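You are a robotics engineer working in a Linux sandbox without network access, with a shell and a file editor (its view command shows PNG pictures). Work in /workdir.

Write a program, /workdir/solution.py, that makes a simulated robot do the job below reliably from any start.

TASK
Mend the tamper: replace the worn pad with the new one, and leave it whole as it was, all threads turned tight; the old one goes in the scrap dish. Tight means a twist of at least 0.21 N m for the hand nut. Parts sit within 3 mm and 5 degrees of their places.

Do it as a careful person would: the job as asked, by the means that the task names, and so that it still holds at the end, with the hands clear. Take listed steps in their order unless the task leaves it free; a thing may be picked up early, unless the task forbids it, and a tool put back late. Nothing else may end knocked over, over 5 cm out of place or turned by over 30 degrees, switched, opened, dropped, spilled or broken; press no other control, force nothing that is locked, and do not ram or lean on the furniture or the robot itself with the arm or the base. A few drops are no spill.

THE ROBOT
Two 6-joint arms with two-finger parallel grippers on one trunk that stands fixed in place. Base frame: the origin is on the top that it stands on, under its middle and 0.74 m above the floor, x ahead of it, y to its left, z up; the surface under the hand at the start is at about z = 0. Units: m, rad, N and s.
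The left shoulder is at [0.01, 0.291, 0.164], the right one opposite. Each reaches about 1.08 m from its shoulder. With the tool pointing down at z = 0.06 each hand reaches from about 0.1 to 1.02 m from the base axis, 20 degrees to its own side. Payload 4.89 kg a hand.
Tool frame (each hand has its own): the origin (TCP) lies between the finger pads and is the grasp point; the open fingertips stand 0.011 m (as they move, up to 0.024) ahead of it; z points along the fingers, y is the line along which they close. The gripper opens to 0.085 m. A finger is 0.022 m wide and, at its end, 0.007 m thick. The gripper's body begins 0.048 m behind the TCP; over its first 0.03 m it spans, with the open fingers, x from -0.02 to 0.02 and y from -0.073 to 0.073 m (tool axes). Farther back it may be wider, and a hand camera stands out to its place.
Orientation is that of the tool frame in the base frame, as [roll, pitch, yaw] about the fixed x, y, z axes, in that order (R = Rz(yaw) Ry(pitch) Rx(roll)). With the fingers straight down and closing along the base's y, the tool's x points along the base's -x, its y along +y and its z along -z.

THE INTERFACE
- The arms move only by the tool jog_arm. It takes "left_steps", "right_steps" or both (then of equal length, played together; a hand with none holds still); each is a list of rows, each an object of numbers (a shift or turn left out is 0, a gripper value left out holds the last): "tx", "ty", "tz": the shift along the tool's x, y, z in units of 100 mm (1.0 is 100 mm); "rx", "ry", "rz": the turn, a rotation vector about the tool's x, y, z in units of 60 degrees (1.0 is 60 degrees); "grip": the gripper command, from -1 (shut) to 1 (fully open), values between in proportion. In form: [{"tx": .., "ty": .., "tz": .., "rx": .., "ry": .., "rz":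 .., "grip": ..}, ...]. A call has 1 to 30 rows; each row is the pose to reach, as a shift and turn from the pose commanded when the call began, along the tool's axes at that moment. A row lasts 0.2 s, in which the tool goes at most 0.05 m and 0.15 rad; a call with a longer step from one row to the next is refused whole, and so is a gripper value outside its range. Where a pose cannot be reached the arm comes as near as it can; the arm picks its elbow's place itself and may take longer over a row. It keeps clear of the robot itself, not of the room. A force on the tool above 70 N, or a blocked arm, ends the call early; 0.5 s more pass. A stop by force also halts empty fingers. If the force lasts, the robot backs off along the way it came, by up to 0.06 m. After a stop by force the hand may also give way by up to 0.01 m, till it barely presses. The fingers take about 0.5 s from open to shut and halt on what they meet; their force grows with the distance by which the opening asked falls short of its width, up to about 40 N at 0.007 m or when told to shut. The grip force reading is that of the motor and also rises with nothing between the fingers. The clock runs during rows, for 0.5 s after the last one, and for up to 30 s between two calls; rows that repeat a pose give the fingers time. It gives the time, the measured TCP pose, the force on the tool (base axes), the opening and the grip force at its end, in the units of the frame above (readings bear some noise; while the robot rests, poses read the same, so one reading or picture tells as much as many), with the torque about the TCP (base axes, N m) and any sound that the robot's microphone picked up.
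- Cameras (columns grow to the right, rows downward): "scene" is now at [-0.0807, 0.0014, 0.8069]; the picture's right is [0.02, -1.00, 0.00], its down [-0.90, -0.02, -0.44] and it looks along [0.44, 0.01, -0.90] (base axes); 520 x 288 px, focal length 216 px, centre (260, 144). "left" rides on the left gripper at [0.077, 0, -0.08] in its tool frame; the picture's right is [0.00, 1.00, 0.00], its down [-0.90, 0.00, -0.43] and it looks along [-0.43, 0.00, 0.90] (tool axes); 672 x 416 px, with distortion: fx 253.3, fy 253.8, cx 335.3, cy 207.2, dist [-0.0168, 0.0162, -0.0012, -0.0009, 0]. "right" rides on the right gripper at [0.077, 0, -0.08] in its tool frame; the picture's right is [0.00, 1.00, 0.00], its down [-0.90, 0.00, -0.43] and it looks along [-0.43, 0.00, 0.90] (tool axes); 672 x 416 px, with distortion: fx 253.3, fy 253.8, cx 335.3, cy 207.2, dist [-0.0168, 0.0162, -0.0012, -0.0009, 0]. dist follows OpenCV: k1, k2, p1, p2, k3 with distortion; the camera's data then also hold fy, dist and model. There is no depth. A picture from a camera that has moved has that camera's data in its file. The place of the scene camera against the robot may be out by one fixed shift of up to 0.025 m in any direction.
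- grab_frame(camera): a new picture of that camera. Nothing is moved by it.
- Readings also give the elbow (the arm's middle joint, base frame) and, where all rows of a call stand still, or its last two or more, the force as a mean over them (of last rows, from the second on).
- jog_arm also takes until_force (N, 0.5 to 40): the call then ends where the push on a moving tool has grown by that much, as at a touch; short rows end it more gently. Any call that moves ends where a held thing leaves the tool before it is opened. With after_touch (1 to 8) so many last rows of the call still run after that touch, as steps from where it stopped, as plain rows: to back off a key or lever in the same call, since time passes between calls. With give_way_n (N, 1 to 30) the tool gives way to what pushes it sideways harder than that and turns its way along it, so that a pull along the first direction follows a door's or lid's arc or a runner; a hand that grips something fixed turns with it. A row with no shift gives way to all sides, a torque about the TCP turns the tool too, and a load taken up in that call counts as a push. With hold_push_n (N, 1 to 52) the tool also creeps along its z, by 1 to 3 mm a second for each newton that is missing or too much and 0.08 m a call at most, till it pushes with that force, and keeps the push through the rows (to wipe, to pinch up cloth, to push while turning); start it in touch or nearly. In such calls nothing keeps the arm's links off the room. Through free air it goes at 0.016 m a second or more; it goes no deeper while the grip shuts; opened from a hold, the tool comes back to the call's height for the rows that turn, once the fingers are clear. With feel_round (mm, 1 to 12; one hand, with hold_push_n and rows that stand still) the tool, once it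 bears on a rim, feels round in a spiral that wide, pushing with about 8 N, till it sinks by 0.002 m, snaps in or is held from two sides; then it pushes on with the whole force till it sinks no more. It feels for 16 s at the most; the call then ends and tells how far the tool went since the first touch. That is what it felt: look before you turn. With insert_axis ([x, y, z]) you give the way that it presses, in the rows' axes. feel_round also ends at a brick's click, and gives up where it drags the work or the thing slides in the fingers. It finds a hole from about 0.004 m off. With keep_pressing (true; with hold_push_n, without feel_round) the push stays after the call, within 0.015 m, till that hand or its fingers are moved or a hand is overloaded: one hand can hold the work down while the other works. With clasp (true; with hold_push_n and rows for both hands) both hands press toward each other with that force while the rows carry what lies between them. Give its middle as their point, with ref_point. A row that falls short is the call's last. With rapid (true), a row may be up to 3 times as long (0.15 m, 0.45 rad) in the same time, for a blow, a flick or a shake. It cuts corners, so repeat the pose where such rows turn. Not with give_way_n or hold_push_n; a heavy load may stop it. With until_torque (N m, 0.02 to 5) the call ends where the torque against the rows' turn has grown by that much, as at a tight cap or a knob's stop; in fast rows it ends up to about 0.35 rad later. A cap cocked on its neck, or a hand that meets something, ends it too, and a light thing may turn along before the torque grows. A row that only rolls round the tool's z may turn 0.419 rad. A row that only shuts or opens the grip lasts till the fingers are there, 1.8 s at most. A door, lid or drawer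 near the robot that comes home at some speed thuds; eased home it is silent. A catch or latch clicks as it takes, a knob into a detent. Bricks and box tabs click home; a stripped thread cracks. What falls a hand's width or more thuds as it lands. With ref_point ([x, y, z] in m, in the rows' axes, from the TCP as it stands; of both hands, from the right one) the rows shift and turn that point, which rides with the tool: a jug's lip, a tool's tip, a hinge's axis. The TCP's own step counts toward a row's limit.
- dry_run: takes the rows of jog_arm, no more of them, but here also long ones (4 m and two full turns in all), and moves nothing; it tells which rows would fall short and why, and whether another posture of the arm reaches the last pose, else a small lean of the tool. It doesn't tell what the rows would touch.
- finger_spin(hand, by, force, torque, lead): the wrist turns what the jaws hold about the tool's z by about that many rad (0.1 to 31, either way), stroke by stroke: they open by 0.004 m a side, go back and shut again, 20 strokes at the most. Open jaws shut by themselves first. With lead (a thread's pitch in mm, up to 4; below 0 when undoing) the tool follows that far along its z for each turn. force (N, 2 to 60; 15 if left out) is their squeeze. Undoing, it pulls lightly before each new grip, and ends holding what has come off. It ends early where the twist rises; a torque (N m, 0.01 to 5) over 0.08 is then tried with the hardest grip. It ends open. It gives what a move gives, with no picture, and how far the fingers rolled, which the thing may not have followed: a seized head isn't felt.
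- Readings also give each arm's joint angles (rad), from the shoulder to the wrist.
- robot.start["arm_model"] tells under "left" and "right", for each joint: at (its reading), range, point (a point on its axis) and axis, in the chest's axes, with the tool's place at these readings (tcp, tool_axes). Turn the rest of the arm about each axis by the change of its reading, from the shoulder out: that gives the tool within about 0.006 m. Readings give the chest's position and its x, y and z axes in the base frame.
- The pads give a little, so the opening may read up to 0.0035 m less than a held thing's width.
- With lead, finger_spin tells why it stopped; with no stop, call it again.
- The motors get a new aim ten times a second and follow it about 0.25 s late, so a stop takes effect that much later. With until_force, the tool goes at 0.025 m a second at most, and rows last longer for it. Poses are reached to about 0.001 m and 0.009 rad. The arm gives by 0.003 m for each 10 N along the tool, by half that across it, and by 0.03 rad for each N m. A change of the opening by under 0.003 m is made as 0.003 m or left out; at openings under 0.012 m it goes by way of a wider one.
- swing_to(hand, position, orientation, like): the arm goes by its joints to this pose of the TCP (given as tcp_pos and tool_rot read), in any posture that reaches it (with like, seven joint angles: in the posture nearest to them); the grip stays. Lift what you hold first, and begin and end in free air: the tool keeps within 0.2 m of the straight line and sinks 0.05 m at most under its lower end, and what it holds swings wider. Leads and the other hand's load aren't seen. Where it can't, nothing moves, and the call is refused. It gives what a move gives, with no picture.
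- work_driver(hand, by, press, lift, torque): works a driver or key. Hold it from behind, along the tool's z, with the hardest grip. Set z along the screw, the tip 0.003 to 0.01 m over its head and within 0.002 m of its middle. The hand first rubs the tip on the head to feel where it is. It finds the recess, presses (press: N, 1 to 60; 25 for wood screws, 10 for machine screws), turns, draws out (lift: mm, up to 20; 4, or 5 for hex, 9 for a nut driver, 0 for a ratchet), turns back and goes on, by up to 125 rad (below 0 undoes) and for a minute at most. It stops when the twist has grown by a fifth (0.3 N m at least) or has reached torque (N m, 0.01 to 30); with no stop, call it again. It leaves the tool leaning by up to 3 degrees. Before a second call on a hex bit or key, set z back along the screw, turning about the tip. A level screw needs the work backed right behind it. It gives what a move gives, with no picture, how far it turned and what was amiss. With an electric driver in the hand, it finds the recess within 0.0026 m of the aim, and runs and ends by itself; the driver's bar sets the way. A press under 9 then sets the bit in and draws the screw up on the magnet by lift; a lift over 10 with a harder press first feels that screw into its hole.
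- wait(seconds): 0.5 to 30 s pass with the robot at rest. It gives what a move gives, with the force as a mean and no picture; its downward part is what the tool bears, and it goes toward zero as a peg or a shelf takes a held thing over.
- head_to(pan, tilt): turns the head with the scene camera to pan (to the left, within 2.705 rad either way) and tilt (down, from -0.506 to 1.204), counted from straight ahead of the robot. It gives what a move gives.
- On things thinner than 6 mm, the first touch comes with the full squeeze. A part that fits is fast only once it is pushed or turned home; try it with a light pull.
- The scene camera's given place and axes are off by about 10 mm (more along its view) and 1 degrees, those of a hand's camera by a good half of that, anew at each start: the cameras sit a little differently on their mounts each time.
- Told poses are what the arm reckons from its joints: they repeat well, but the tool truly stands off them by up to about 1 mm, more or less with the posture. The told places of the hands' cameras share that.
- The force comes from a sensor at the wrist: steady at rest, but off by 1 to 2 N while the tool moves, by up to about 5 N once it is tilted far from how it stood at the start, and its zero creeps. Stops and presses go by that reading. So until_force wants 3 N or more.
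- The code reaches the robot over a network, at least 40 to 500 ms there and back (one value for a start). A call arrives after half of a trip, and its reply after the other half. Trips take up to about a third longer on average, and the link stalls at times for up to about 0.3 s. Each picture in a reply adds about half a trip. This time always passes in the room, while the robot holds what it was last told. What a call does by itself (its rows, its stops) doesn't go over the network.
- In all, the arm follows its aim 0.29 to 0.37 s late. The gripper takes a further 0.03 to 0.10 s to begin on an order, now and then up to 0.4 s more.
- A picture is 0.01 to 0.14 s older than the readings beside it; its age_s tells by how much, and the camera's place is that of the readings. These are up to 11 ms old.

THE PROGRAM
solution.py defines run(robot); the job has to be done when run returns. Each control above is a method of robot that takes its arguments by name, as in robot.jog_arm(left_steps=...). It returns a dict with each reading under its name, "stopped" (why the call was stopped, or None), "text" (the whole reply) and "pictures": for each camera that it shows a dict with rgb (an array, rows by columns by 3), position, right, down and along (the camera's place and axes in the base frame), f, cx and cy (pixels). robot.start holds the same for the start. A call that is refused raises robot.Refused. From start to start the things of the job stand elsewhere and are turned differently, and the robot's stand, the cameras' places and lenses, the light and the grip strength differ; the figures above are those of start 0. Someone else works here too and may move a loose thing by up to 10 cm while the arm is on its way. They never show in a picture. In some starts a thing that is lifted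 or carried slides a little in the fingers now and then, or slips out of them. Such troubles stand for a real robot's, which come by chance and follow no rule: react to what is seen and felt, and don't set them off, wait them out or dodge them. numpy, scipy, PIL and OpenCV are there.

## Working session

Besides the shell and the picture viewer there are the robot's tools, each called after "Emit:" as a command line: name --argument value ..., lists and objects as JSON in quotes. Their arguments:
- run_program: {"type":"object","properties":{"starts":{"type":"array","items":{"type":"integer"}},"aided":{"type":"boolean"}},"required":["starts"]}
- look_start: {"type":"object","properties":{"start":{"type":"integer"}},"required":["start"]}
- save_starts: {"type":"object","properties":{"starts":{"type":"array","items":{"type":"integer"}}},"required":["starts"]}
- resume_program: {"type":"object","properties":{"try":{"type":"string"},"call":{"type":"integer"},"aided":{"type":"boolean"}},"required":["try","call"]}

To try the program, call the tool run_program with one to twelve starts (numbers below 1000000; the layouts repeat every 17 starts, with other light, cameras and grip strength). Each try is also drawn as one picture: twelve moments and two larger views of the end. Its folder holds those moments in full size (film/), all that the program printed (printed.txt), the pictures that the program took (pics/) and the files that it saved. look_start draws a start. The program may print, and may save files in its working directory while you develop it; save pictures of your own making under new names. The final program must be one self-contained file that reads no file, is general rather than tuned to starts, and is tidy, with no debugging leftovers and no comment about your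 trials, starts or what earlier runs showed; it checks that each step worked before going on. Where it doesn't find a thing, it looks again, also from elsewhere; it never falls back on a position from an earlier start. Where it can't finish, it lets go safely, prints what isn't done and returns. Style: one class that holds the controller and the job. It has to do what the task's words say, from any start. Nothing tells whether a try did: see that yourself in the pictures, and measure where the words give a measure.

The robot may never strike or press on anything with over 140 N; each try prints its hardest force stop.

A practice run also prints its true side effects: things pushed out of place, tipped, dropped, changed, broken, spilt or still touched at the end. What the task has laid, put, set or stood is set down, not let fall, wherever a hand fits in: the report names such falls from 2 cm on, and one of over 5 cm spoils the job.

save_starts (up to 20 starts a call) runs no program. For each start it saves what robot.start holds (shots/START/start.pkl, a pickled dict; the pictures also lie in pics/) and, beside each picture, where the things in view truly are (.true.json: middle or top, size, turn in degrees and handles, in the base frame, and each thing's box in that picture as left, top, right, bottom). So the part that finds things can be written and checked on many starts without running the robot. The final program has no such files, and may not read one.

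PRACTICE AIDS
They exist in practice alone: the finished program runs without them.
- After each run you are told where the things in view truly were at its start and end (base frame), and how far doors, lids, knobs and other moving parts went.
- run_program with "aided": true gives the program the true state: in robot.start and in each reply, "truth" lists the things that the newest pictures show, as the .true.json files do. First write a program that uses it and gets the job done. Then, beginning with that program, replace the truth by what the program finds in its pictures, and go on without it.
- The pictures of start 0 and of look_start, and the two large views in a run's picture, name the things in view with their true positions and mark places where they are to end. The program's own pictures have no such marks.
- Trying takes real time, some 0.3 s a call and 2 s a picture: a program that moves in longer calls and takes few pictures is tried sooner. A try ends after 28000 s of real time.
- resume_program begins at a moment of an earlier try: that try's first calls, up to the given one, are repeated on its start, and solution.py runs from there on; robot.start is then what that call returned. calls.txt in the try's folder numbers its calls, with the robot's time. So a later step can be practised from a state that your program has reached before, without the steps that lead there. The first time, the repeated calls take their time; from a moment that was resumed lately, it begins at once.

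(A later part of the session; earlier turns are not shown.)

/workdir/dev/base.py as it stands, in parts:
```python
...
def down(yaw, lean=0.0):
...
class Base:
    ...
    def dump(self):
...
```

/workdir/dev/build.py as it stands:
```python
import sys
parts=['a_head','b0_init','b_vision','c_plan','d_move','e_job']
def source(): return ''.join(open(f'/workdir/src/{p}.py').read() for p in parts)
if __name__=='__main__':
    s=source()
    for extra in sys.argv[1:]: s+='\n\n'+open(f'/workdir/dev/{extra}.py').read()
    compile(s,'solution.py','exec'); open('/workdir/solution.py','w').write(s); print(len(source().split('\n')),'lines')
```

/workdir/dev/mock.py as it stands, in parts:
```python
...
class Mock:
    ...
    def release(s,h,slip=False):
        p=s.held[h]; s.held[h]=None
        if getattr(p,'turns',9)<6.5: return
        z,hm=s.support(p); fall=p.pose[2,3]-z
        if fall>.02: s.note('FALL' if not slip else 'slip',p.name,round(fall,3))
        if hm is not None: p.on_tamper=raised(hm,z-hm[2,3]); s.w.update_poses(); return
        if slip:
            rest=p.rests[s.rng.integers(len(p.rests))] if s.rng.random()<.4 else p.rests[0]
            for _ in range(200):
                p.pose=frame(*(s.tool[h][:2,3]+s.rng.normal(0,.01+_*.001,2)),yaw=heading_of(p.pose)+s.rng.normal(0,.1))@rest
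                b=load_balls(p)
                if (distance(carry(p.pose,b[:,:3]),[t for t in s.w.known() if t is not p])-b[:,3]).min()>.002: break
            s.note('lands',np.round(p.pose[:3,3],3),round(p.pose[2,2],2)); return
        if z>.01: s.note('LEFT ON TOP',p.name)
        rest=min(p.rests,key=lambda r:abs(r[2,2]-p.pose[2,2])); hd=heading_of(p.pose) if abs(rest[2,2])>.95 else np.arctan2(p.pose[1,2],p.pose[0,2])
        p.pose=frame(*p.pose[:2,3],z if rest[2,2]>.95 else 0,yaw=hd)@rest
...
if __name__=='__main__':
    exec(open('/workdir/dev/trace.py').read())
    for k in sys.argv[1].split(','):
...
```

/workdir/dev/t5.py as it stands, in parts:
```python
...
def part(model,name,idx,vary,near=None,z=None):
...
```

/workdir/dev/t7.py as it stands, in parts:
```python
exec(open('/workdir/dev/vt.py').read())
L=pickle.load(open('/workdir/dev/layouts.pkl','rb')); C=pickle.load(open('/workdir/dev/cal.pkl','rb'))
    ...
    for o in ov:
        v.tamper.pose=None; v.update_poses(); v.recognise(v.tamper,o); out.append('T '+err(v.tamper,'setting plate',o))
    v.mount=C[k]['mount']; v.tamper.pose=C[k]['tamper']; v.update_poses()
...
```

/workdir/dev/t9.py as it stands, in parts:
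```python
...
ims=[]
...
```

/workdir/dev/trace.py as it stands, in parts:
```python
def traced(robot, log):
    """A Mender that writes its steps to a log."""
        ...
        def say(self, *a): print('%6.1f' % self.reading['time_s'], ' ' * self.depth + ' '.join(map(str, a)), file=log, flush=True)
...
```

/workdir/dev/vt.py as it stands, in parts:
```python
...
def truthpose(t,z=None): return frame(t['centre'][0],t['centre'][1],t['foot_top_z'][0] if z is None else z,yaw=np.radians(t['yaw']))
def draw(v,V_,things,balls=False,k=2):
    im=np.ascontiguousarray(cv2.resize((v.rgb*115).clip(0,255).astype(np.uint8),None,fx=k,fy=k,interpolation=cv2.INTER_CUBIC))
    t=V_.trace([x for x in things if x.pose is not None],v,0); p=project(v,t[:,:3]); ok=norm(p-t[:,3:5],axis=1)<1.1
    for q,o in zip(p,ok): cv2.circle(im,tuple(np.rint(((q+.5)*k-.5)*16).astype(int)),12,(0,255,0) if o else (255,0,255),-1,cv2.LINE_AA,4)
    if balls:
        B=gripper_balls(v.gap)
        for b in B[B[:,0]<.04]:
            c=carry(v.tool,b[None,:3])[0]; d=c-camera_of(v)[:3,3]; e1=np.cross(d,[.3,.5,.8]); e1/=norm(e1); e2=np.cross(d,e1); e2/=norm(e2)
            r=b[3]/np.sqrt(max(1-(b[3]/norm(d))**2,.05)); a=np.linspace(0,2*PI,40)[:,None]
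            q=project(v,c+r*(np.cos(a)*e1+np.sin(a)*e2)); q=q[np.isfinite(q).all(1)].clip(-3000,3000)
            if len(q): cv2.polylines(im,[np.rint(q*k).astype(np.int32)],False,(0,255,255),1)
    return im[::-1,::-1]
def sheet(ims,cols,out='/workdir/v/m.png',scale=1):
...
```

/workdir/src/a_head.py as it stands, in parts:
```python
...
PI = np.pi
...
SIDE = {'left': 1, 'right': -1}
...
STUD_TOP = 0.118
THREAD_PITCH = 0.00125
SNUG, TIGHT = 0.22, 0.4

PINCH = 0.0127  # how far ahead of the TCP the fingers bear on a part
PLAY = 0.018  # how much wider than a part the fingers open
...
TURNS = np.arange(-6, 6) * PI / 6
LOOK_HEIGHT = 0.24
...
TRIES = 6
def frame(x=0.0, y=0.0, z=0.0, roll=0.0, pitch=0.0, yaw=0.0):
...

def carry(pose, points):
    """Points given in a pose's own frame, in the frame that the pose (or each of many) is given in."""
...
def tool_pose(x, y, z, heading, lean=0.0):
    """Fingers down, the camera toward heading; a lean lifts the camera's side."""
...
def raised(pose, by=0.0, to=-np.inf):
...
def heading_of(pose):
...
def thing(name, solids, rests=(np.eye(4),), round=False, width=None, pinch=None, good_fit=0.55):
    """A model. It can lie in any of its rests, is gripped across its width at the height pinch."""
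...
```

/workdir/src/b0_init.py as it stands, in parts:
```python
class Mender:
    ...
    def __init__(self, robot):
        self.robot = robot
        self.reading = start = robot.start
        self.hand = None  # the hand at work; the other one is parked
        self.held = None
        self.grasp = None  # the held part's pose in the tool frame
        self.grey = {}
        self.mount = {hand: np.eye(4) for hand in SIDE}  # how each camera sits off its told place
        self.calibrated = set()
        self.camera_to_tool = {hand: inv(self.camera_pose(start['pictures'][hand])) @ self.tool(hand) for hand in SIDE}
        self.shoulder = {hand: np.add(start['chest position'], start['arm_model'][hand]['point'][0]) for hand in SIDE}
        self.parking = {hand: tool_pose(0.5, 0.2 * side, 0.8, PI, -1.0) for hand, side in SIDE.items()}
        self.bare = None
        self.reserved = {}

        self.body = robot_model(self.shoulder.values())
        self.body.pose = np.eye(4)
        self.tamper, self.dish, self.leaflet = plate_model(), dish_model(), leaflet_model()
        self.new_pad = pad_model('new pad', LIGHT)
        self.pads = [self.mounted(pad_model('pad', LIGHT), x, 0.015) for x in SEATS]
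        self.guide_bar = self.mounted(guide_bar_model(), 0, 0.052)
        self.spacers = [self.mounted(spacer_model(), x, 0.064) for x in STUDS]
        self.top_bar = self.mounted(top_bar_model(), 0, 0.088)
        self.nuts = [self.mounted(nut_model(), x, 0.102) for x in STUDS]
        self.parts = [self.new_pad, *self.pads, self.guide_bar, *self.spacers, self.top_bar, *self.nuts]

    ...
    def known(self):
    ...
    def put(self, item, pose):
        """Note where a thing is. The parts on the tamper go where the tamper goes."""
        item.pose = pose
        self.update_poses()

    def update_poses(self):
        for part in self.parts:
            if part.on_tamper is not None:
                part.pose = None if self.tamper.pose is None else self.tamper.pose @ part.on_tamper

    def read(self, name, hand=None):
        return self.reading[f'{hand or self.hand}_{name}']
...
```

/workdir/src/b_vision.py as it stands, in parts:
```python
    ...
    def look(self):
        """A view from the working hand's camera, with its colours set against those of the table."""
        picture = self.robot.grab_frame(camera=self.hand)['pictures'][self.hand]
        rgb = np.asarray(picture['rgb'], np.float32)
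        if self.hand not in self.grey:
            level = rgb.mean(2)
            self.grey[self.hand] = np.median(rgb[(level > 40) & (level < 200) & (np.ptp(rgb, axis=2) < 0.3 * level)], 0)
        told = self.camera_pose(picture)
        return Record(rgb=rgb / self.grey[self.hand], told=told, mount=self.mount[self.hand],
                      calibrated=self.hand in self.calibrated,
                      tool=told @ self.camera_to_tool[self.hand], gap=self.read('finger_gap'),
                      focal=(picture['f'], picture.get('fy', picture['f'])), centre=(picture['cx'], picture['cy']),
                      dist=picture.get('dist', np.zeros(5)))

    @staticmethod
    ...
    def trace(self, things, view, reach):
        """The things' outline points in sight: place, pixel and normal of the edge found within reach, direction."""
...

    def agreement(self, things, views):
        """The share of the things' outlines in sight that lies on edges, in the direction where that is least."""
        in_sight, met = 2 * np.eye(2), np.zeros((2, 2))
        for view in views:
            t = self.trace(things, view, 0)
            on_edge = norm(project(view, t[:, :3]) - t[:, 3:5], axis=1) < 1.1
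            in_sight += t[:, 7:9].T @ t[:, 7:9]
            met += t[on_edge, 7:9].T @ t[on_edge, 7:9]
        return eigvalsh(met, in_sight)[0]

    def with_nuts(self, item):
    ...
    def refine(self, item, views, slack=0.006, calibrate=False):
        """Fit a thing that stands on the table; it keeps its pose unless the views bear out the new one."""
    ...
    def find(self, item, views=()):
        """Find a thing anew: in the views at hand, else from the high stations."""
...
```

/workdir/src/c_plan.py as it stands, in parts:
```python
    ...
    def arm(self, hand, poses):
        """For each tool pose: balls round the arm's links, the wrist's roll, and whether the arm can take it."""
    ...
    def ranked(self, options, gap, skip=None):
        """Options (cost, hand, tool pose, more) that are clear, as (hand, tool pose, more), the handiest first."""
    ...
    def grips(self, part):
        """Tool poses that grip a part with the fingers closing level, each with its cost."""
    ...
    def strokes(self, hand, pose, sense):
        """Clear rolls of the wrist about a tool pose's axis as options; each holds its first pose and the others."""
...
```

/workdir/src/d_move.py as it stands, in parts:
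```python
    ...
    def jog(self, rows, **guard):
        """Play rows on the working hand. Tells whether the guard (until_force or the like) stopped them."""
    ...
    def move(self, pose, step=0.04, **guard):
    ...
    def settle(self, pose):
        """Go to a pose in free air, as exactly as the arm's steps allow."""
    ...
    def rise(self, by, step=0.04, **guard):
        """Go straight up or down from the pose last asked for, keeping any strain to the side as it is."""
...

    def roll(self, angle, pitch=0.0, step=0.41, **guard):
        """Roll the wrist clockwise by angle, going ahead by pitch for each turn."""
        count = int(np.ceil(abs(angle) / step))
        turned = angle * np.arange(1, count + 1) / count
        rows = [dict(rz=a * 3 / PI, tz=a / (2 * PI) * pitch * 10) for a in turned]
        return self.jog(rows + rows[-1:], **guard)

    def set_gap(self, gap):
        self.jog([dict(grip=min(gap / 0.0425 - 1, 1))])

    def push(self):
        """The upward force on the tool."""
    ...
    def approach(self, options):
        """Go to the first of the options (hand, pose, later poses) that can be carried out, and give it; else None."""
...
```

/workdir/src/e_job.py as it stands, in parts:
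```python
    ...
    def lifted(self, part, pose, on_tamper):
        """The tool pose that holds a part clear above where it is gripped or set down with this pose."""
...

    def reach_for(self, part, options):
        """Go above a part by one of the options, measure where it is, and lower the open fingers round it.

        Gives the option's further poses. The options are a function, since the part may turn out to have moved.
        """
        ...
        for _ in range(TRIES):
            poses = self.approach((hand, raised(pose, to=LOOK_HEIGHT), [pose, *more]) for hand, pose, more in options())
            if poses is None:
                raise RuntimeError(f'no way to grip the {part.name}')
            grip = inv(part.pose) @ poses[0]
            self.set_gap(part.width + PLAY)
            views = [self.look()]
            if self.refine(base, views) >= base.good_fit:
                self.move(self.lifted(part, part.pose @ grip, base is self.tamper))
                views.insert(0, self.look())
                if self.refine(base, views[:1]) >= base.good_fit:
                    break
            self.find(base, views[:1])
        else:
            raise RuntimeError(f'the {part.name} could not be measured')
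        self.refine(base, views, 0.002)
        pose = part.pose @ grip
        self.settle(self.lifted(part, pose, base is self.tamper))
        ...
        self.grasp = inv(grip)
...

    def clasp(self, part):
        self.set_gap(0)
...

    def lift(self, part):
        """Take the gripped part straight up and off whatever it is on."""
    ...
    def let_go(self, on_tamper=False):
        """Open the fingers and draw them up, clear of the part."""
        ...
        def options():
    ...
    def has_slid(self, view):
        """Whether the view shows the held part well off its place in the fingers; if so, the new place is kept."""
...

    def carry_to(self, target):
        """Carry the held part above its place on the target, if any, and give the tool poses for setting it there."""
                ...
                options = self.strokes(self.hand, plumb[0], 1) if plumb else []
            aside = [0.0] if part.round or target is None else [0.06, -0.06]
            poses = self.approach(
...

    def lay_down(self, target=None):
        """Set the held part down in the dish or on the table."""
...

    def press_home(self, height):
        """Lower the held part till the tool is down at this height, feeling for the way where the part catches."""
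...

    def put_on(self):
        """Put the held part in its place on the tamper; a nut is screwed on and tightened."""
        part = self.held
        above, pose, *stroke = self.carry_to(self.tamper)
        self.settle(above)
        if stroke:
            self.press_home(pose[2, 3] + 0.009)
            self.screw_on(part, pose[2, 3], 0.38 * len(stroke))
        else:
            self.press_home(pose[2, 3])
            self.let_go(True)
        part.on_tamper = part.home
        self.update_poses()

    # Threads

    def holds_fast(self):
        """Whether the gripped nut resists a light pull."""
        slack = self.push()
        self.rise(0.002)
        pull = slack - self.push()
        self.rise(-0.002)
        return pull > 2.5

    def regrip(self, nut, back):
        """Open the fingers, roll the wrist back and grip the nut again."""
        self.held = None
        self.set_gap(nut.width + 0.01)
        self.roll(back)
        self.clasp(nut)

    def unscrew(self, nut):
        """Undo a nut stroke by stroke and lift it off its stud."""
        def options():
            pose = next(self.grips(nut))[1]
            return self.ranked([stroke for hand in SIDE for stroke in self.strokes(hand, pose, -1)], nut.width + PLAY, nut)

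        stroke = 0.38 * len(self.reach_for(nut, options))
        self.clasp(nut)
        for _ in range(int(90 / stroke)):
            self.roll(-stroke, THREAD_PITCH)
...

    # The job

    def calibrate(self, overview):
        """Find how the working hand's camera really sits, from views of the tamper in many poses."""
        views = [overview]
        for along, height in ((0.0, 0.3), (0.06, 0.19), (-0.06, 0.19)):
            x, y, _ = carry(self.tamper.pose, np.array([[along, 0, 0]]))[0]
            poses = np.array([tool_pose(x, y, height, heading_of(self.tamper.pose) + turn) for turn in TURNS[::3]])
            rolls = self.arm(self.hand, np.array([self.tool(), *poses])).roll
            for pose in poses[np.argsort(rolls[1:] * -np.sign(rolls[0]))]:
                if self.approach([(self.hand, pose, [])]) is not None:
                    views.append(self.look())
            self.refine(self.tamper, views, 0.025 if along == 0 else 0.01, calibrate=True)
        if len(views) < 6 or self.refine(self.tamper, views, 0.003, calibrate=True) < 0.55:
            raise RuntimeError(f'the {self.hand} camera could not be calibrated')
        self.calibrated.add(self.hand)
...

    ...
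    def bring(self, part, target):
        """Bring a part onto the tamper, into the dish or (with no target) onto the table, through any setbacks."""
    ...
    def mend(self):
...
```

```bash
cd /workdir && python3 - <<'EOF'
p='src/b_vision.py'; s=open(p).read()
s=s.replace('''    def agreement(self, things, views):
        """The share of the things' outlines in sight that lies on edges, in the direction where that is least."""
        in_sight, met = 2 * np.eye(2), np.zeros((2, 2))
''','''    def agreement(self, things, views, unseen=0.0):
        """The share of the things' outlines in sight that lies on edges, in the direction where that is least.

        Where next to nothing is in sight, it comes to the value unseen.
        """
        in_sight, met = 2 * np.eye(2), 2 * np.eye(2) * unseen
''')
open(p,'w').write(s)
p='src/e_job.py'; s=open(p).read()
a=s.index("    def reach_for"); b=s.index("    def clasp")
s=s[:a]+'''    def close_in(self, base, hover):
        """Measure a thing from here and again from the tool pose hover, which goes with the thing.

        Gives how far the thing is from where it was thought to be; or None, if it had to be found anew.
        """
        before = base.pose
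        views = [self.look()]
        if self.refine(base, views) >= base.good_fit:
            self.move(base.pose @ inv(before) @ hover)
            views.append(self.look())
            self.refine(base, views, 0.002)
            if self.agreement(self.with_nuts(base), views[1:], unseen=1) >= base.good_fit:
                return base.pose @ inv(before)
        self.find(base, views[-1:])
        return None

    def reach_for(self, part, options):
        """Go above a part by one of the options, measure where it is, and lower the open fingers round it.

        Gives the option's further poses. The options are a function, since the part may turn out to have moved.
        """
        base = part if part.on_tamper is None else self.tamper
        for _ in range(TRIES):
            poses = self.approach((hand, raised(pose, to=LOOK_HEIGHT), [pose, *more]) for hand, pose, more in options())
            if poses is None:
                raise RuntimeError(f'no way to grip the {part.name}')
            grip = inv(part.pose) @ poses[0]
            self.set_gap(part.width + PLAY)
            if self.close_in(base, self.lifted(part, poses[0], base is self.tamper)) is not None:
                break
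        else:
            raise RuntimeError(f'the {part.name} could not be measured')
        pose = part.pose @ grip
        self.settle(self.lifted(part, pose, base is self.tamper))
        if self.rise(pose[2, 3] - self.tool()[2, 3], 0.01, until_force=8):
            raise RuntimeError(f'the fingers met something on their way to the {part.name}')
        self.grasp = inv(grip)
        self.grasp[[X, Z], 3] += (inv(self.tool()) @ pose)[[X, Z], 3]
        return poses[1:]

'''+s[b:]
a=s.index("            aside = [0.0]"); b=s.index("    def lay_down")
s=s[:a]+'''            poses = self.approach(
                (hand, start, [self.lifted(part, pose, target is self.tamper), pose, *more])
                for hand, pose, more in self.ranked(options, part.width + PLAY)
                for start in self.outlooks(part, pose, target))
            if poses is None:
                raise RuntimeError(f'no way to set the {part.name} down')
            change = np.eye(4) if target is None else self.close_in(target, poses[0])
            if change is None:
                continue
            if not self.has_slid(self.view if target else self.look()):
                return [change @ pose for pose in poses]
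            if target is self.tamper:
                raise RuntimeError(f'the {part.name} slid in the fingers')
        raise RuntimeError(f'the place for the {part.name} could not be measured')

'''+s[b:]
s=s.replace('''    def carry_to(self''','''    def outlooks(self, part, pose, target):
        """Tool poses from which the camera sees past the held part to where this tool pose sets it down."""
        if target is None:
            return [self.lifted(part, pose, False)]
        high = raised(pose, to=LOOK_HEIGHT)
        return [high] if part.round else [high @ frame(0.03, aside) for aside in (0.08, -0.08)]

    def carry_to(self''')
open(p,'w').write(s)
p='src/b_vision.py'; s=open(p).read()
s=s.replace('''        return Record(rgb=rgb / self.grey[self.hand], told=told, mount=self.mount[self.hand],
                      calibrated=self.hand in self.calibrated,
                      tool=told @ self.camera_to_tool[self.hand], gap=self.read('finger_gap'),
                      focal=(picture['f'], picture.get('fy', picture['f'])), centre=(picture['cx'], picture['cy']),
                      dist=picture.get('dist', np.zeros(5)))
''','''        self.view = Record(rgb=rgb / self.grey[self.hand], told=told, tool=told @ self.camera_to_tool[self.hand],
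                           mount=self.mount[self.hand], calibrated=self.hand in self.calibrated,
                           gap=self.read('finger_gap'), focal=(picture['f'], picture.get('fy', picture['f'])),
                           centre=(picture['cx'], picture['cy']), dist=picture.get('dist', np.zeros(5)))
        return self.view
''')
open(p,'w').write(s)
p='src/b0_init.py'; s=open(p).read()
s=s.replace("        self.grey = {}\n","        self.view = None  # the newest one\n        self.grey = {}\n")
open(p,'w').write(s)
EOF
(timeout 570 python3 dev/mock.py 3,0,1,2,4 > /tmp/m1.txt 2>&1 &) ; timeout 570 python3 dev/mock.py 6,8,9,12,5 > /tmp/m2.txt 2>&1; sleep 3; cat /tmp/m1.txt /tmp/m2.txt | cut -c1-600
```

```text
The tamper is mended.
LAYOUT 3 OK sim 903 s, 374 calls, 77 pics, real 45 s setbacks []
The tamper is mended.
LAYOUT 0 OK sim 883 s, 370 calls, 74 pics, real 34 s setbacks []
The tamper is mended.
LAYOUT 1 OK sim 900 s, 375 calls, 77 pics, real 37 s setbacks []
The tamper is mended.
LAYOUT 2 OK sim 907 s, 375 calls, 77 pics, real 39 s setbacks []
The tamper is mended.
LAYOUT 4 OK sim 883 s, 369 calls, 73 pics, real 38 s setbacks []
The tamper is mended.
LAYOUT 6 OK sim 909 s, 373 calls, 77 pics, real 43 s setbacks []
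   [mock 846] FELL SHORT
The tamper is mended.
LAYOUT 8 ['FELL SHORT'] sim 1202 s, 541 calls, 81 pics, real 38 s setbacks ['819 the hand nut did not run down its thread']
   [mock 980] FELL SHORT
   [mock 986] HIT robot
   [mock 1230] FELL SHORT
   [mock 1235] HIT robot
   [mock 1505] FELL SHORT
   [mock 1510] HIT robot
   [mock 1672] felt 0 0
   [mock 1798] FELL SHORT
   [mock 1803] HIT robot
   [mock 2091] FELL SHORT
   [mock 2097] HIT robot
   [mock 2268] felt 0 0
Stopped: the hand nut did not run down its thread. Not done: build the tamper up.
LAYOUT 9 ['loose nut', 'FELL SHORT', 'HIT robot', 'FELL SHORT', 'HIT robot', 'FELL SHORT', 'HIT robot', 'FELL SHORT', 'HIT robot', 'FELL SHORT', 'HIT robot'] sim 2378 s, 1184 calls, 97 pics, real 48 s setbacks ['955 the hand nut did not run down its thread', '1205 the hand nut did not run down its thread', '1480 the hand nut did not run down its thread', '1773 the hand nut did not run down its thread', '2066 the hand nut did not run down its thread', '2369 the hand nut did not run down its thread', '2369 the hand nut did not run down its thread']
The tamper is mended.
LAYOUT 12 OK sim 917 s, 375 calls, 77 pics, real 41 s setbacks []
The tamper is mended.
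LAYOUT 5 OK sim 902 s, 373 calls, 77 pics, real 38 s setbacks []
```

```bash
cd /workdir && grep -n "screw_on" /tmp/mock_9.log | head -4; awk '/screw_on/{c++} c==2' /tmp/mock_9.log | cut -c1-150 | grep -v set_gap | sed -n '1,6p;30,62p'
```

```text
587: 757.1   screw_on(hand nut, 0.128, 5.7)
650: 869.4   screw_on(hand nut, 0.128, 2.66)
695: 955.2    !! screw_on(hand nut, 0.128, 2.66) RuntimeError('the hand nut did not run down its thread')
782:1111.1   screw_on(hand nut, 0.128, 2.66)
 869.4   screw_on(hand nut, 0.128, 2.66)
 871.8    roll(2.66, 0.00125, until_torque=0.22) -> False left <0.1280 0.0190 0.1340 h-23.0 t0.0> F [0, 0, np.float64(1.6341493055555754)] T 0 g 0.03
 875.7    roll(-2.662) -> False left <0.1280 0.0190 0.1340 h129.5 t0.0> F [0, 0, 0.0] T 0 g 0.04
 879.6    roll(2.66, 0.00125, until_torque=0.22) -> False left <0.1280 0.0190 0.1330 h-23.0 t0.0> F [0, 0, np.float64(1.2938368055555594)] T 0 g 0.03
 883.5    roll(-2.662) -> False left <0.1280 0.0190 0.1330 h129.5 t0.0> F [0, 0, 0.0] T 0 g 0.04
 887.4    roll(2.66, 0.00125, until_torque=0.22) -> False left <0.1280 0.0190 0.1320 h-23.0 t0.0> F [0, 0, np.float64(1.2938368055555594)] T 0 g 0.03
```

```bash
cd /workdir && sed -n '660,712p' /tmp/mock_9.log | cut -c1-150 | grep -v set_gap | sed 's/np.float64//'
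```

```text
 891.3    roll(-2.662) -> False left <0.1280 0.0190 0.1320 h129.5 t0.0> F [0, 0, 0.0] T 0 g 0.04
 895.2    roll(2.66, 0.00125, until_torque=0.22) -> False left <0.1280 0.0190 0.1310 h-23.0 t0.0> F [0, 0, (1.2938368055555594)] T 0 g 0.03
 899.1    roll(-2.662) -> False left <0.1280 0.0190 0.1310 h129.5 t0.0> F [0, 0, 0.0] T 0 g 0.04
 903.0    roll(2.66, 0.00125, until_torque=0.22) -> False left <0.1280 0.0190 0.1300 h-23.0 t0.0> F [0, 0, (1.2938368055555594)] T 0 g 0.03
 906.9    roll(-2.662) -> False left <0.1280 0.0190 0.1300 h129.5 t0.0> F [0, 0, 0.0] T 0 g 0.04
 910.8    roll(2.66, 0.00125, until_torque=0.22) -> False left <0.1280 0.0190 0.1290 h-23.0 t0.0> F [0, 0, (1.2938368055555594)] T 0 g 0.03
 914.7    roll(-2.662) -> False left <0.1280 0.0190 0.1290 h129.5 t0.0> F [0, 0, 0.0] T 0 g 0.04
 918.6    roll(2.66, 0.00125, until_torque=0.22) -> False left <0.1280 0.0190 0.1280 h-23.0 t0.0> F [0, 0, (1.2938368055555594)] T 0 g 0.03
 922.5    roll(-2.662) -> False left <0.1280 0.0190 0.1280 h129.5 t0.0> F [0, 0, 0.0] T 0 g 0.04
 926.4    roll(2.66, 0.00125, until_torque=0.22) -> False left <0.1280 0.0190 0.1270 h-23.0 t0.0> F [0, 0, (1.2938368055555975)] T 0 g 0.03
 930.3    roll(-2.662) -> False left <0.1280 0.0190 0.1270 h129.5 t0.0> F [0, 0, 0.0] T 0 g 0.04
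 934.2    roll(2.66, 0.00125, until_torque=0.22) -> False left <0.1280 0.0190 0.1260 h-23.0 t0.0> F [0, 0, (1.2938368055555594)] T 0 g 0.03
 938.1    roll(-2.662) -> False left <0.1280 0.0190 0.1260 h129.5 t0.0> F [0, 0, 0.0] T 0 g 0.04
 942.0    roll(2.66, 0.00125, until_torque=0.22) -> False left <0.1280 0.0190 0.1250 h-23.0 t0.0> F [0, 0, (1.2938368055555594)] T 0 g 0.03
 945.9    roll(-2.662) -> False left <0.1280 0.0190 0.1250 h129.5 t0.0> F [0, 0, 0.0] T 0 g 0.04
 949.8    roll(2.66, 0.00125, until_torque=0.22) -> False left <0.1280 0.0190 0.1240 h-23.0 t0.0> F [0, 0, (1.2938368055555594)] T 0 g 0.03
 953.7    roll(-2.662) -> False left <0.1280 0.0190 0.1240 h129.5 t0.0> F [0, 0, 0.0] T 0 g 0.04
 955.2    !! screw_on(hand nut, 0.128, 2.66) RuntimeError('the hand nut did not run down its thread')
 955.2  recover()
 958.7   rise(0.046, 0.01, until_force=30) -> False left <0.1280 0.0190 0.1700 h129.5 t0.0> F [0, 0, 0.0] T 0 g 0.04499999999999999
 958.7  unscrew(hand nut)
 958.7   reach_for(hand nut, <function Mender.unscrew)
 958.7    approach(<generator object Mender)
 958.7     in_reach([30]) -> True 
 964.4    .. -> [8] left <0.1280 0.0190 0.2400 h-22.5 t0.0> F [0, 0, 0.0] T 0 g 0.04499999999999999
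 965.9    refine(tamper, [view]) -> 0.9614 <0.2483 -0.0397 0.0000 h-26.0 t0.0>
 967.7    move(<0.1275 0.0192 0.1620 h-22.7 t0.0>) -> False left <0.1270 0.0190 0.1620 h-22.5 t0.0> F [0, 0, 0.0] T 0 g 0.048
 967.7    refine(tamper, [view view], 0.002) -> 0.9372 <0.2481 -0.0395 0.0000 h-26.0 t0.0>
 974.7    settle(<0.1267 0.0196 0.1620 h146.4 t0.0>) -> None left <0.1270 0.0200 0.1620 h146.5 t0.0> F [0, 0, 0.0] T 0 g 0.048
 976.5    rise(-0.034, 0.01, until_force=8) -> False left <0.1270 0.0200 0.1280 h146.5 t0.0> F [0, 0, 0.0] T 0 g 0.048
 980.2   roll(-2.66, 0.00125) -> False left <0.1270 0.0200 0.1280 h-83.0 t0.0> F [0, 0, (1.2460937499999964)] T 0 g 0.03
 982.6   holds_fast() -> True left <0.1270 0.0200 0.1280 h-83.0 t0.0> F [0, 0, (1.2460937499999964)] T 0 g 0.03
```

```bash
cd /workdir && df -h . | tail -1; ls runs/008_start0 runs/008_start0/pics | head -20; ls runs/008_start0/pics | wc -l; du -sh runs; head -5 runs/008_start0/calls.txt | cut -c1-200; cat runs/008_start0/pics/$(ls runs/008_start0/pics | grep json | sed -n 5p) | head -c 600
```

```text
/dev/vda        252G  2.0G   80G   3% /
runs/008_start0:
calls.txt
film
film.png
log.txt
pics
printed.txt
shots.pkl
solution.py

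runs/008_start0/pics:
136_left.json
136_left.png
138_left.json
138_left.png
145_left.json
145_left.png
148_left.json
148_left.png
152_left.json
188
515M	runs
1 2.0 s jog_arm
2 4.0 s jog_arm
3 5.8 s jog_arm
4 6.8 s jog_arm
5 8.3 s jog_arm
{"position": [0.3048, 0.0953, 0.2697], "right": [0.8641, -0.5034, -0.0006], "down": [-0.4542, -0.7801, 0.4303], "along": [-0.2172, -0.3715, -0.9027], "f": 253.3, "cx": 335.3, "cy": 207.2, "fy": 253.8, "dist": [-0.0168, 0.0162, -0.0012, -0.0009, 0], "model": "radial", "age_s": 0.024}
```

```bash
cd /workdir && python3 - <<'EOF'
p='src/e_job.py'; s=open(p).read()
a=s.index("    def put_on"); b=s.index("    # The job")
s=s[:a]+'''    def put_on(self):
        """Put the held part in its place on the tamper; a nut is screwed on and tightened."""
        part = self.held
        above, pose, *stroke = self.carry_to(self.tamper)
        self.settle(above)
        if stroke:
            self.press_home(pose[2, 3] + THREAD_LENGTH + 0.001)
            self.screw_on(part, pose[2, 3], 0.38 * len(stroke))
        else:
            self.press_home(pose[2, 3])
        self.let_go(True)
        self.seat(part, part.home)

    # Threads

    def wrist(self):
        return self.arm(self.hand, self.tool()[None]).roll[0]

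    def holds_fast(self):
        """Whether the gripped nut resists a light pull."""
        slack = self.push()
        self.rise(0.002)
        pull = slack - self.push()
        self.rise(-0.002)
        return pull > 2.5

    def regrip(self, nut, wrist, height):
        """Open the fingers, bring the wrist back to this roll and the tool to this height, and grip the nut again."""
        self.held = None
        self.set_gap(nut.width + 0.01)
        self.roll(wrist - self.wrist(), np.round(self.tool()[2, 3] - height, 3))
        self.clasp(nut)

    def turn(self, angle, step=0.41, **guard):
        """Turn the gripped nut clockwise, following its thread. Tells whether the guard stopped it."""
        return self.roll(angle, angle * LEAD, step, **guard)

    def unscrew(self, nut):
        """Undo a nut stroke by stroke and lift it off its stud."""
        def options():
            pose = next(self.grips(nut))[1]
            return self.ranked([stroke for hand in SIDE for stroke in self.strokes(hand, pose, -1)], nut.width + PLAY, nut)

        stroke = 0.38 * len(self.reach_for(nut, options))
        first = self.wrist()
        self.clasp(nut)
        for _ in range(int(2 * THREAD_LENGTH / LEAD / stroke)):
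            self.turn(-stroke)
            if not self.holds_fast():
                return self.lift(nut)
            height = min(nut.on_tamper[2, 3] + stroke * LEAD, nut.home[2, 3] + THREAD_LENGTH)
            self.seat(nut, raised(nut.home, to=height))
            self.regrip(nut, first, height + nut.pinch + PINCH)
        raise RuntimeError('the hand nut does not come off')

    def screw_on(self, nut, height, stroke):
        """Run the held nut down its thread, to where the tool is at this height, and tighten it."""
        first = self.wrist()
        left = THREAD_LENGTH
        snug = False
        while not snug and left > -0.004:
            snug = self.turn(stroke, 0.41 if left > (stroke + PI) * LEAD else 0.15, until_torque=SNUG)
            left -= (self.wrist() - first) * LEAD
            self.seat(nut, raised(nut.home, max(left, 0)))
            self.regrip(nut, first, height + max(left, 0.001))
            snug &= left < 0.002
        for _ in range(5):
            if self.turn(1.1, 0.04, until_torque=TIGHT) and self.wrist() - first < 0.3:
                self.held = nut
                return
            self.regrip(nut, first, height)
        raise RuntimeError('the hand nut does not get tight')

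'''+s[b:]
s=s.replace('''        snug = False
        while not snug and left > -0.004:
''','''        for _ in range(int(1.6 * THREAD_LENGTH / LEAD / stroke) + 3):
''').replace('''            snug &= left < 0.002
''','''            if snug and left < 0.002:
                break
        else:
            raise RuntimeError('the hand nut does not run down its thread')
''')
open(p,'w').write(s)
p='src/d_move.py'; s=open(p).read()
a=s.index("    def roll"); b=s.index("    def set_gap")
s=s[:a]+'''    def roll(self, angle, ahead, step=0.41, **guard):
        """Roll the wrist clockwise by angle while going ahead along the fingers."""
        count = int(abs(angle) / step) + 1
        rows = [dict(rz=share * angle * 3 / PI, tz=share * ahead * 10) for share in np.arange(1, count + 1) / count]
        if count > 29:
            return self.roll(angle / 2, ahead / 2, step, **guard) or self.roll(angle / 2, ahead / 2, step, **guard)
        return self.jog(rows + rows[-1:], **guard)

'''+s[b:]
open(p,'w').write(s)
p='src/a_head.py'; s=open(p).read()
s=s.replace("THREAD_PITCH = 0.00125\n","THREAD_LENGTH = 0.008\nLEAD = 0.00125 / (2 * PI)  # how far a nut goes for each radian\n")
open(p,'w').write(s)
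p='src/b0_init.py'; s=open(p).read()
s=s.replace('''    def update_poses(self):
        for part in self.parts:
            if part.on_tamper is not None:
                part.pose = None if self.tamper.pose is None else self.tamper.pose @ part.on_tamper
''','''    def seat(self, part, on_tamper):
        part.on_tamper = on_tamper
        self.put(self.tamper, self.tamper.pose)
''').replace('''        self.update_poses()

''','''        for part in self.parts:
            if part.on_tamper is not None:
                part.pose = None if self.tamper.pose is None else self.tamper.pose @ part.on_tamper

''')
open(p,'w').write(s)
p='dev/mock.py'; s=open(p).read()
s=s.replace("s.w.update_poses()","s.w.put(s.w.tamper,s.w.tamper.pose)").replace("w.update_poses()","w.put(w.tamper,w.tamper.pose)").replace("THREAD_PITCH",".00125")
open(p,'w').write(s)
EOF
grep -n "update_poses" src/*.py dev/*.py | grep -v "dev/t[0-9]" ; sed -i 's/v.update_poses()/v.put(v.tamper,v.tamper.pose)/g' dev/t7.py dev/t8.py dev/t9.py dev/cal_cache.py
cat > dev/tail.py <<'EOF'
import pickle, traceback


class Tap:
    """Practice only: passes calls on to the robot and keeps a record."""
    def __init__(self, robot):
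        self.robot, self.start, self.Refused = robot, robot.start, robot.Refused
        self.n = 0; self.raw = open('raw.txt', 'w'); self.truth = None; self.picture = None
    def __getattr__(self, name):
        def call(**kw):
            self.n += 1
            try:
                r = getattr(self.robot, name)(**kw)
            except self.Refused as e:
                print(self.n, name, 'REFUSED', e, file=self.raw, flush=True); raise
            h = 'left' if 'left_steps' in kw or kw.get('camera') == 'left' else 'right'
            rows = kw.get(h + '_steps', [{}])
            opts = {k: v for k, v in kw.items() if 'steps' not in k}
            text = r.get('text', '')
            extra = text[:400] if 'fall short' in text or 'feel_round' in kw or any(w in text for w in ('thud', 'crack', 'click', 'ound')) else ''
            print(self.n, r.get('time_s'), name, h, len(rows), {k: round(v, 3) for k, v in rows[-1].items() if abs(v) > 5e-4}, opts or '',
                  *[r.get(f'{h}_{k}', '') for k in ('tcp_pos', 'tool_rot', 'wrist_force', 'ft_torque', 'finger_gap', 'finger_force')],
                  r.get('stopped') or '', extra.replace('\n', ' | '), file=self.raw, flush=True)
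            if name == 'grab_frame': self.truth, self.picture = r.get('truth'), r['pictures'][kw['camera']]
            return r
        return call


def run(robot):
    tap = Tap(robot); log = open('log.txt', 'w'); store = open('views.pkl', 'wb')
    m = traced(tap, log); look, bring = m.look, m.bring; count = [0]
    def state(): return {k: v for k, v in vars(m).items() if k not in ('robot', 'look', 'bring', 'view', 'bare', 'reading')}
    def look_():
        v = look()
        pickle.dump(dict(n=tap.n, picture=tap.picture, truth=tap.truth, state=state(), reading={k: x for k, x in m.reading.items() if k != 'pictures'}), store); store.flush()
        off = []
        for t in tap.truth or []:
            own = [p for p in m.known() if p.name.split()[-1] == t['name'].split()[-1].replace('plate', 'tamper') and 'centre' in t]
            if not own: continue
            def mid(p):
                c = np.vstack([carry(s.pose, s.corners) for s in p.solids]); return carry(p.pose, (c.min(0) + c.max(0))[None] / 2)[0]
            p = min(own, key=lambda p: norm(mid(p) - t['centre'])); d = (np.array(t['centre']) - mid(p)) * 1000
            if p is m.held or norm(d) > 3 or t['tilt'] > 1:
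                off.append('%s%s d(%.1f %.1f %.1f) y%.1f t%s' % ('*' * (p is m.held), p.name, *d, 0 if p.round else (t['yaw'] - np.degrees(heading_of(p.pose)) + 90) % 180 - 90, t['tilt']))
        m.say('LOOK', count[0], 'call', tap.n, '; '.join(off)); count[0] += 1
        return v
    def bring_(*a):
        m.say('CALL', tap.n)
        pickle.dump(dict(state(), bare=m.bare), open('state_%d.pkl' % tap.n, 'wb'))
        return bring(*a)
    m.look, m.bring = look_, bring_
    try:
        m.mend()
    except Exception:
        traceback.print_exc(file=log); log.flush(); print('CRASH', traceback.format_exc()[-200:])
    print('t=%.0f' % m.reading['time_s'], len(m.setbacks), 'setbacks')
EOF
(timeout 570 python3 dev/mock.py 7,8,10,11,13 > /tmp/m1.txt 2>&1 &) ; timeout 570 python3 dev/mock.py 9,14,15,16,6 > /tmp/m2.txt 2>&1; sleep 10; cat /tmp/m1.txt /tmp/m2.txt | cut -c1-400; python3 dev/build.py trace tail
```

```text
dev/cal_cache.py:6:    t=[t for t in L[k] if t['name']=='setting plate'][0]; v.tamper.pose=truthpose(t,0); v.update_poses()
Stopped: the place for the guide bar could not be measured. Not done: build the tamper up.
LAYOUT 7 ['guide bar', 'spacer', 'spacer', 'top bar', 'hand nut', 'hand nut', 'loose nut', 'loose nut'] sim 1017 s, 404 calls, 174 pics, real 123 s setbacks ['588 the place for the guide bar could not be measured', '671 the place for the guide bar could not be measured', '753 the place for the guide bar could not be measured', '835 the place for the guide bar could not be measured', '917 the place
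The tamper is mended.
LAYOUT 8 OK sim 961 s, 414 calls, 77 pics, real 36 s setbacks []
The tamper is mended.
LAYOUT 9 OK sim 1013 s, 455 calls, 76 pics, real 38 s setbacks []
The tamper is mended.
LAYOUT 14 OK sim 914 s, 375 calls, 77 pics, real 37 s setbacks []
The tamper is mended.
LAYOUT 15 OK sim 888 s, 370 calls, 72 pics, real 33 s setbacks []
The tamper is mended.
LAYOUT 16 OK sim 910 s, 374 calls, 77 pics, real 38 s setbacks []
The tamper is mended.
LAYOUT 6 OK sim 924 s, 375 calls, 77 pics, real 37 s setbacks []
1095 lines
```

```bash
cd /workdir && sleep 100; cat /tmp/m1.txt | cut -c1-200 | tail -7; grep -n -B22 -m1 '!!' /tmp/mock_7.log | cut -c1-190; grep -n "lay_down\|^.......bring\| bring" /tmp/mock_7.log | head -0
```

```text
LAYOUT 8 OK sim 961 s, 414 calls, 77 pics, real 36 s setbacks []
The tamper is mended.
LAYOUT 10 OK sim 943 s, 382 calls, 77 pics, real 38 s setbacks []
The tamper is mended.
LAYOUT 11 OK sim 914 s, 373 calls, 75 pics, real 39 s setbacks []
Stopped: the left camera could not be calibrated. Not done: take the tamper apart, put the worn pad in the scrap dish, fit the new pad, build the tamper up.
LAYOUT 13 ['new pad', 'worn not in dish'] sim 66 s, 17 calls, 13 pics, real 9 s setbacks ['58 the left camera could not be calibrated']
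462- 576.0    move(<0.2780 0.0418 0.1615 h-126.0 t0.0>) -> False right <0.2780 0.0420 0.1610 h-126.0 t0.0> F [0, 0, 0.0] T 0 g 0.03
463- 576.0    refine(tamper, [view view], 0.002) -> 0.4387 <0.2781 0.0419 0.0000 h-126.0 t0.0>
464- 576.0    find(tamper, [view])
465- 576.0     recognise(tamper, view) -> False <0.2781 0.0419 0.0000 h-126.0 t0.0>
466- 576.0     approach([[3]])
467- 576.0      in_reach([9]) -> True 
468- 579.5     .. -> [] right <0.3200 0.0000 0.3800 h-180.0 t26.0> F [0, 0, 0.0] T 0 g 0.03
469- 579.5     recognise(tamper, view) -> True <0.2779 0.0420 0.0000 h-126.0 t0.0>
470- 579.5    find(tamper, [view]) -> None <0.2779 0.0420 0.0000 h-126.0 t0.0>
471- 579.5    approach(<generator object Mender)
472- 579.5     in_reach([11]) -> True 
473- 583.0    .. -> [<0.2779 0.0419 0.1615 h-126.0 t0.0> <0.2779 0.0419 0.0780 h-126.0 t0.0>] right <0.1960 0.0650 0.2400 h-126.0 t0.0> F [0, 0, 0.0] T 0 g 0.03
474- 583.0    refine(tamper, [view]) -> 0.8723 <0.2781 0.0419 0.0000 h-126.0 t0.0>
475- 585.0    move(<0.2780 0.0418 0.1615 h-126.0 t0.0>) -> False right <0.2780 0.0420 0.1610 h-126.0 t0.0> F [0, 0, 0.0] T 0 g 0.03
476- 585.0    refine(tamper, [view view], 0.002) -> 0.4387 <0.2781 0.0419 0.0000 h-126.0 t0.0>
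477- 585.0    find(tamper, [view])
478- 585.0     recognise(tamper, view) -> False <0.2781 0.0419 0.0000 h-126.0 t0.0>
479- 585.0     approach([[3]])
480- 585.0      in_reach([9]) -> True 
481- 588.5     .. -> [] right <0.3200 0.0000 0.3800 h-180.0 t26.0> F [0, 0, 0.0] T 0 g 0.03
482- 588.5     recognise(tamper, view) -> True <0.2779 0.0420 0.0000 h-126.0 t0.0>
483- 588.5    find(tamper, [view]) -> None <0.2779 0.0420 0.0000 h-126.0 t0.0>
484: 588.5    !! carry_to(tamper) RuntimeError('the place for the guide bar could not be measured')
```

```bash
cd /workdir && grep -v "in_reach\|approach" /tmp/mock_13.log | cut -c1-170 | head -30; python3 - <<'EOF'
import sys; sys.argv=['x']; __name__='m'
exec(open('/workdir/dev/mock.py').read())
m=Mock(13); print(np.round(m.mount['left'],4))
EOF
```

```text
   0.0 survey()
   0.0  park()
   3.4  park()
   6.6   park()
  10.3  .. -> [] left <0.4200 0.2000 0.3800 h-180.0 t26.0> F [0, 0, 0.0] T 0 g 0.085
  10.3  find(tamper, [view])
  10.3   recognise(tamper, view) -> True <0.2126 0.0465 0.0000 h-86.8 t0.0>
  10.3  find(tamper, [view]) -> None <0.2126 0.0465 0.0000 h-86.8 t0.0>
  10.3  calibrate(view)
  14.8   .. -> [] left <0.2130 0.0460 0.3000 h-87.0 t0.0> F [0, 0, 0.0] T 0 g 0.085
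  19.1   .. -> [] left <0.2130 0.0460 0.3000 h-177.0 t0.0> F [0, 0, 0.0] T 0 g 0.085
  23.4   .. -> [] left <0.2130 0.0460 0.3000 h93.0 t0.0> F [0, 0, 0.0] T 0 g 0.085
  27.7   .. -> [] left <0.2130 0.0460 0.3000 h3.0 t0.0> F [0, 0, 0.0] T 0 g 0.085
  27.7   refine(tamper, [5], 0.025, calibrate=True) -> 0.3729 <0.2131 0.0446 0.0000 h-87.0 t0.0>
  30.2   .. -> [] left <0.2160 -0.0150 0.1900 h3.0 t0.0> F [0, 0, 0.0] T 0 g 0.085
  34.5   .. -> [] left <0.2160 -0.0150 0.1900 h93.0 t0.0> F [0, 0, 0.0] T 0 g 0.085
  38.8   .. -> [] left <0.2160 -0.0150 0.1900 h-177.0 t0.0> F [0, 0, 0.0] T 0 g 0.085
  43.1   .. -> [] left <0.2160 -0.0150 0.1900 h-87.0 t0.0> F [0, 0, 0.0] T 0 g 0.085
  43.1   refine(tamper, [9], 0.01, calibrate=True) -> 0.3032 <0.2132 0.0443 0.0000 h-87.0 t0.0>
  45.4   .. -> [] left <0.2100 0.1040 0.1900 h-87.0 t0.0> F [0, 0, 0.0] T 0 g 0.085
  49.7   .. -> [] left <0.2100 0.1040 0.1900 h-177.0 t0.0> F [0, 0, 0.0] T 0 g 0.085
  54.0   .. -> [] left <0.2100 0.1040 0.1900 h93.0 t0.0> F [0, 0, 0.0] T 0 g 0.085
  58.3   .. -> [] left <0.2100 0.1040 0.1900 h3.0 t0.0> F [0, 0, 0.0] T 0 g 0.085
  58.3   refine(tamper, [13], 0.01, calibrate=True) -> 0.2953 <0.2132 0.0444 0.0000 h-87.0 t0.0>
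  58.3   refine(tamper, [13], 0.003, calibrate=True) -> 0.2959 <0.2132 0.0444 0.0000 h-87.0 t0.0>
  58.3   !! calibrate(view) RuntimeError('the left camera could not be calibrated')
  58.3 withdraw()
  58.3  park()
[[ 1.00e+00 -2.70e-03  9.20e-03  9.10e-03]
 [ 2.70e-03  1.00e+00 -5.00e-04 -1.54e-02]
 [-9.20e-03  5.00e-04  1.00e+00  4.80e-03]
 [ 0.00e+00  0.00e+00  0.00e+00  1.00e+00]]
```

```bash
cd /workdir && python3 - <<'EOF'
p='src/e_job.py'; s=open(p).read()
a=s.index("        views = [overview]"); b=s.index("        if len(views) < 6")
s=s[:a]+'''        views = [overview]
        for along, height in ((0.0, 0.3), (0.06, 0.19), (-0.06, 0.19)):
            x, y, _ = carry(self.tamper.pose, np.array([[along, 0, 0]]))[0]
            poses = [tool_pose(x, y, height, heading_of(self.tamper.pose) + turn) for turn in TURNS[::3]]
            while poses:
                pose = poses.pop(np.abs(self.arm(self.hand, np.array(poses)).roll - self.wrist()).argmin())
                if self.approach([(self.hand, pose, [])]) is not None:
                    views.append(self.look())
                    if len(views) < 7:
                        self.refine(self.tamper, views, 0.05 / len(views), calibrate=True)
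'''+s[b:]
s=s.replace("self.refine(self.tamper, views, 0.003, calibrate=True) < 0.55","self.refine(self.tamper, views, calibrate=True) < 0.55")
s=s.replace('''            poses = self.approach(
                (hand, start, [self.lifted(part, pose, target is self.tamper), pose, *more])
                for hand, pose, more in self.ranked(options, part.width + PLAY)
                for start in self.outlooks(part, pose, target))''','''            poses = self.approach(
                (hand, high, [near, self.lifted(part, pose, target is self.tamper), pose, *more])
                for hand, pose, more in self.ranked(options, part.width + PLAY)
                for high, near in self.outlooks(part, pose, target))''')
s=s.replace("return [change @ pose for pose in poses]","return [change @ pose for pose in poses[1:]]")
a=s.index("    def outlooks"); b=s.index("    def carry_to")
s=s[:a]+'''    def outlooks(self, part, pose, target):
        """Pairs of a high and a near tool pose that let the camera see where this tool pose sets the part down."""
        high, near = raised(pose, to=LOOK_HEIGHT), self.lifted(part, pose, target is self.tamper)
        if target is None:
            return [(near, near)]
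        if part.round:
            return [(high, near)]
        return [(high @ frame(0.03, aside), raised(near, 0.03) @ frame(0.0, aside)) for aside in (0.08, -0.08)]

'''+s[b:]
open(p,'w').write(s)
EOF
(timeout 570 python3 dev/mock.py 7,13,3,0 > /tmp/m1.txt 2>&1 &) ; timeout 570 python3 dev/mock.py 9,12,13,6 1 > /tmp/m2.txt 2>&1; sleep 15; cat /tmp/m1.txt /tmp/m2.txt | grep LAY | cut -c1-400; python3 dev/build.py trace tail
```

```text
LAYOUT 7 OK sim 899 s, 370 calls, 72 pics, real 33 s setbacks []
LAYOUT 13 ['top bar', 'hand nut', 'hand nut', 'loose nut', 'loose nut'] sim 1103 s, 417 calls, 155 pics, real 117 s setbacks ['708 the place for the top bar could not be measured', '784 the place for the top bar could not be measured', '859 the place for the top bar could not be measured', '935 the place for the top bar could not be measured', '1010 the place for the top bar could not be measured'
LAYOUT 9 OK sim 1020 s, 456 calls, 76 pics, real 35 s setbacks []
LAYOUT 12 OK sim 931 s, 378 calls, 77 pics, real 35 s setbacks []
LAYOUT 13 OK sim 918 s, 376 calls, 77 pics, real 36 s setbacks []
LAYOUT 6 OK sim 932 s, 377 calls, 77 pics, real 36 s setbacks []
1098 lines
```

```bash
cd /workdir && sleep 60; cat /tmp/m1.txt | grep LAY | cut -c1-100; cat > /tmp/a.py <<'EOF'
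import sys; __name__='m'
exec(open('/workdir/dev/mock.py').read()); exec(open('/workdir/dev/trace.py').read())
from PIL import Image
src=open('/workdir/dev/vt.py').read(); exec(src[src.index('def draw'):])
m=Mock(13); M=traced(m,open('/tmp/x.log','w')); ims=[]; f=M.find
def find(item,views=()):
    if M.held: 
        ims.append(draw(views[0],M,[item],balls=True,k=2)); sheet(ims,1); print(M.tool(), M.agreement([item],views,1)); raise SystemExit
    return f(item,views)
M.find=find; M.mend()
EOF
python3 /tmp/a.py; tail -5 /tmp/x.log | cut -c1-170
```

```text
LAYOUT 7 OK sim 899 s, 370 calls, 72 pics, real 33 s setbacks []
LAYOUT 13 ['top bar', 'hand nut', 'hand nut', 'loose nut', 'loose nut'] sim 1103 s, 417 calls, 155 p
LAYOUT 3 OK sim 922 s, 377 calls, 77 pics, real 35 s setbacks []
LAYOUT 0 OK sim 915 s, 375 calls, 74 pics, real 34 s setbacks []
[[-5.21799653e-02  9.98637615e-01 -4.06791470e-04  2.75000000e-01]
 [ 9.98637698e-01  5.21799610e-02 -2.12553210e-05  9.30000000e-02]
 [ 5.42101086e-20 -4.07346399e-04 -9.99999917e-01  2.40000000e-01]
 [ 0.00000000e+00  0.00000000e+00  0.00000000e+00  1.00000000e+00]] 0.3333333333333336
 658.9   carry_to(tamper)
 658.9    approach(<generator object Mender)
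 658.9     in_reach([7]) -> True 
 661.0    .. -> [3] left <0.2750 0.0930 0.2400 h93.0 t0.0> F [0, 0, 0.0] T 0 g 0.03
 661.0    refine(tamper, [view]) -> 0.3224 <0.1970 0.0590 0.0000 h-87.0 t0.0>
```

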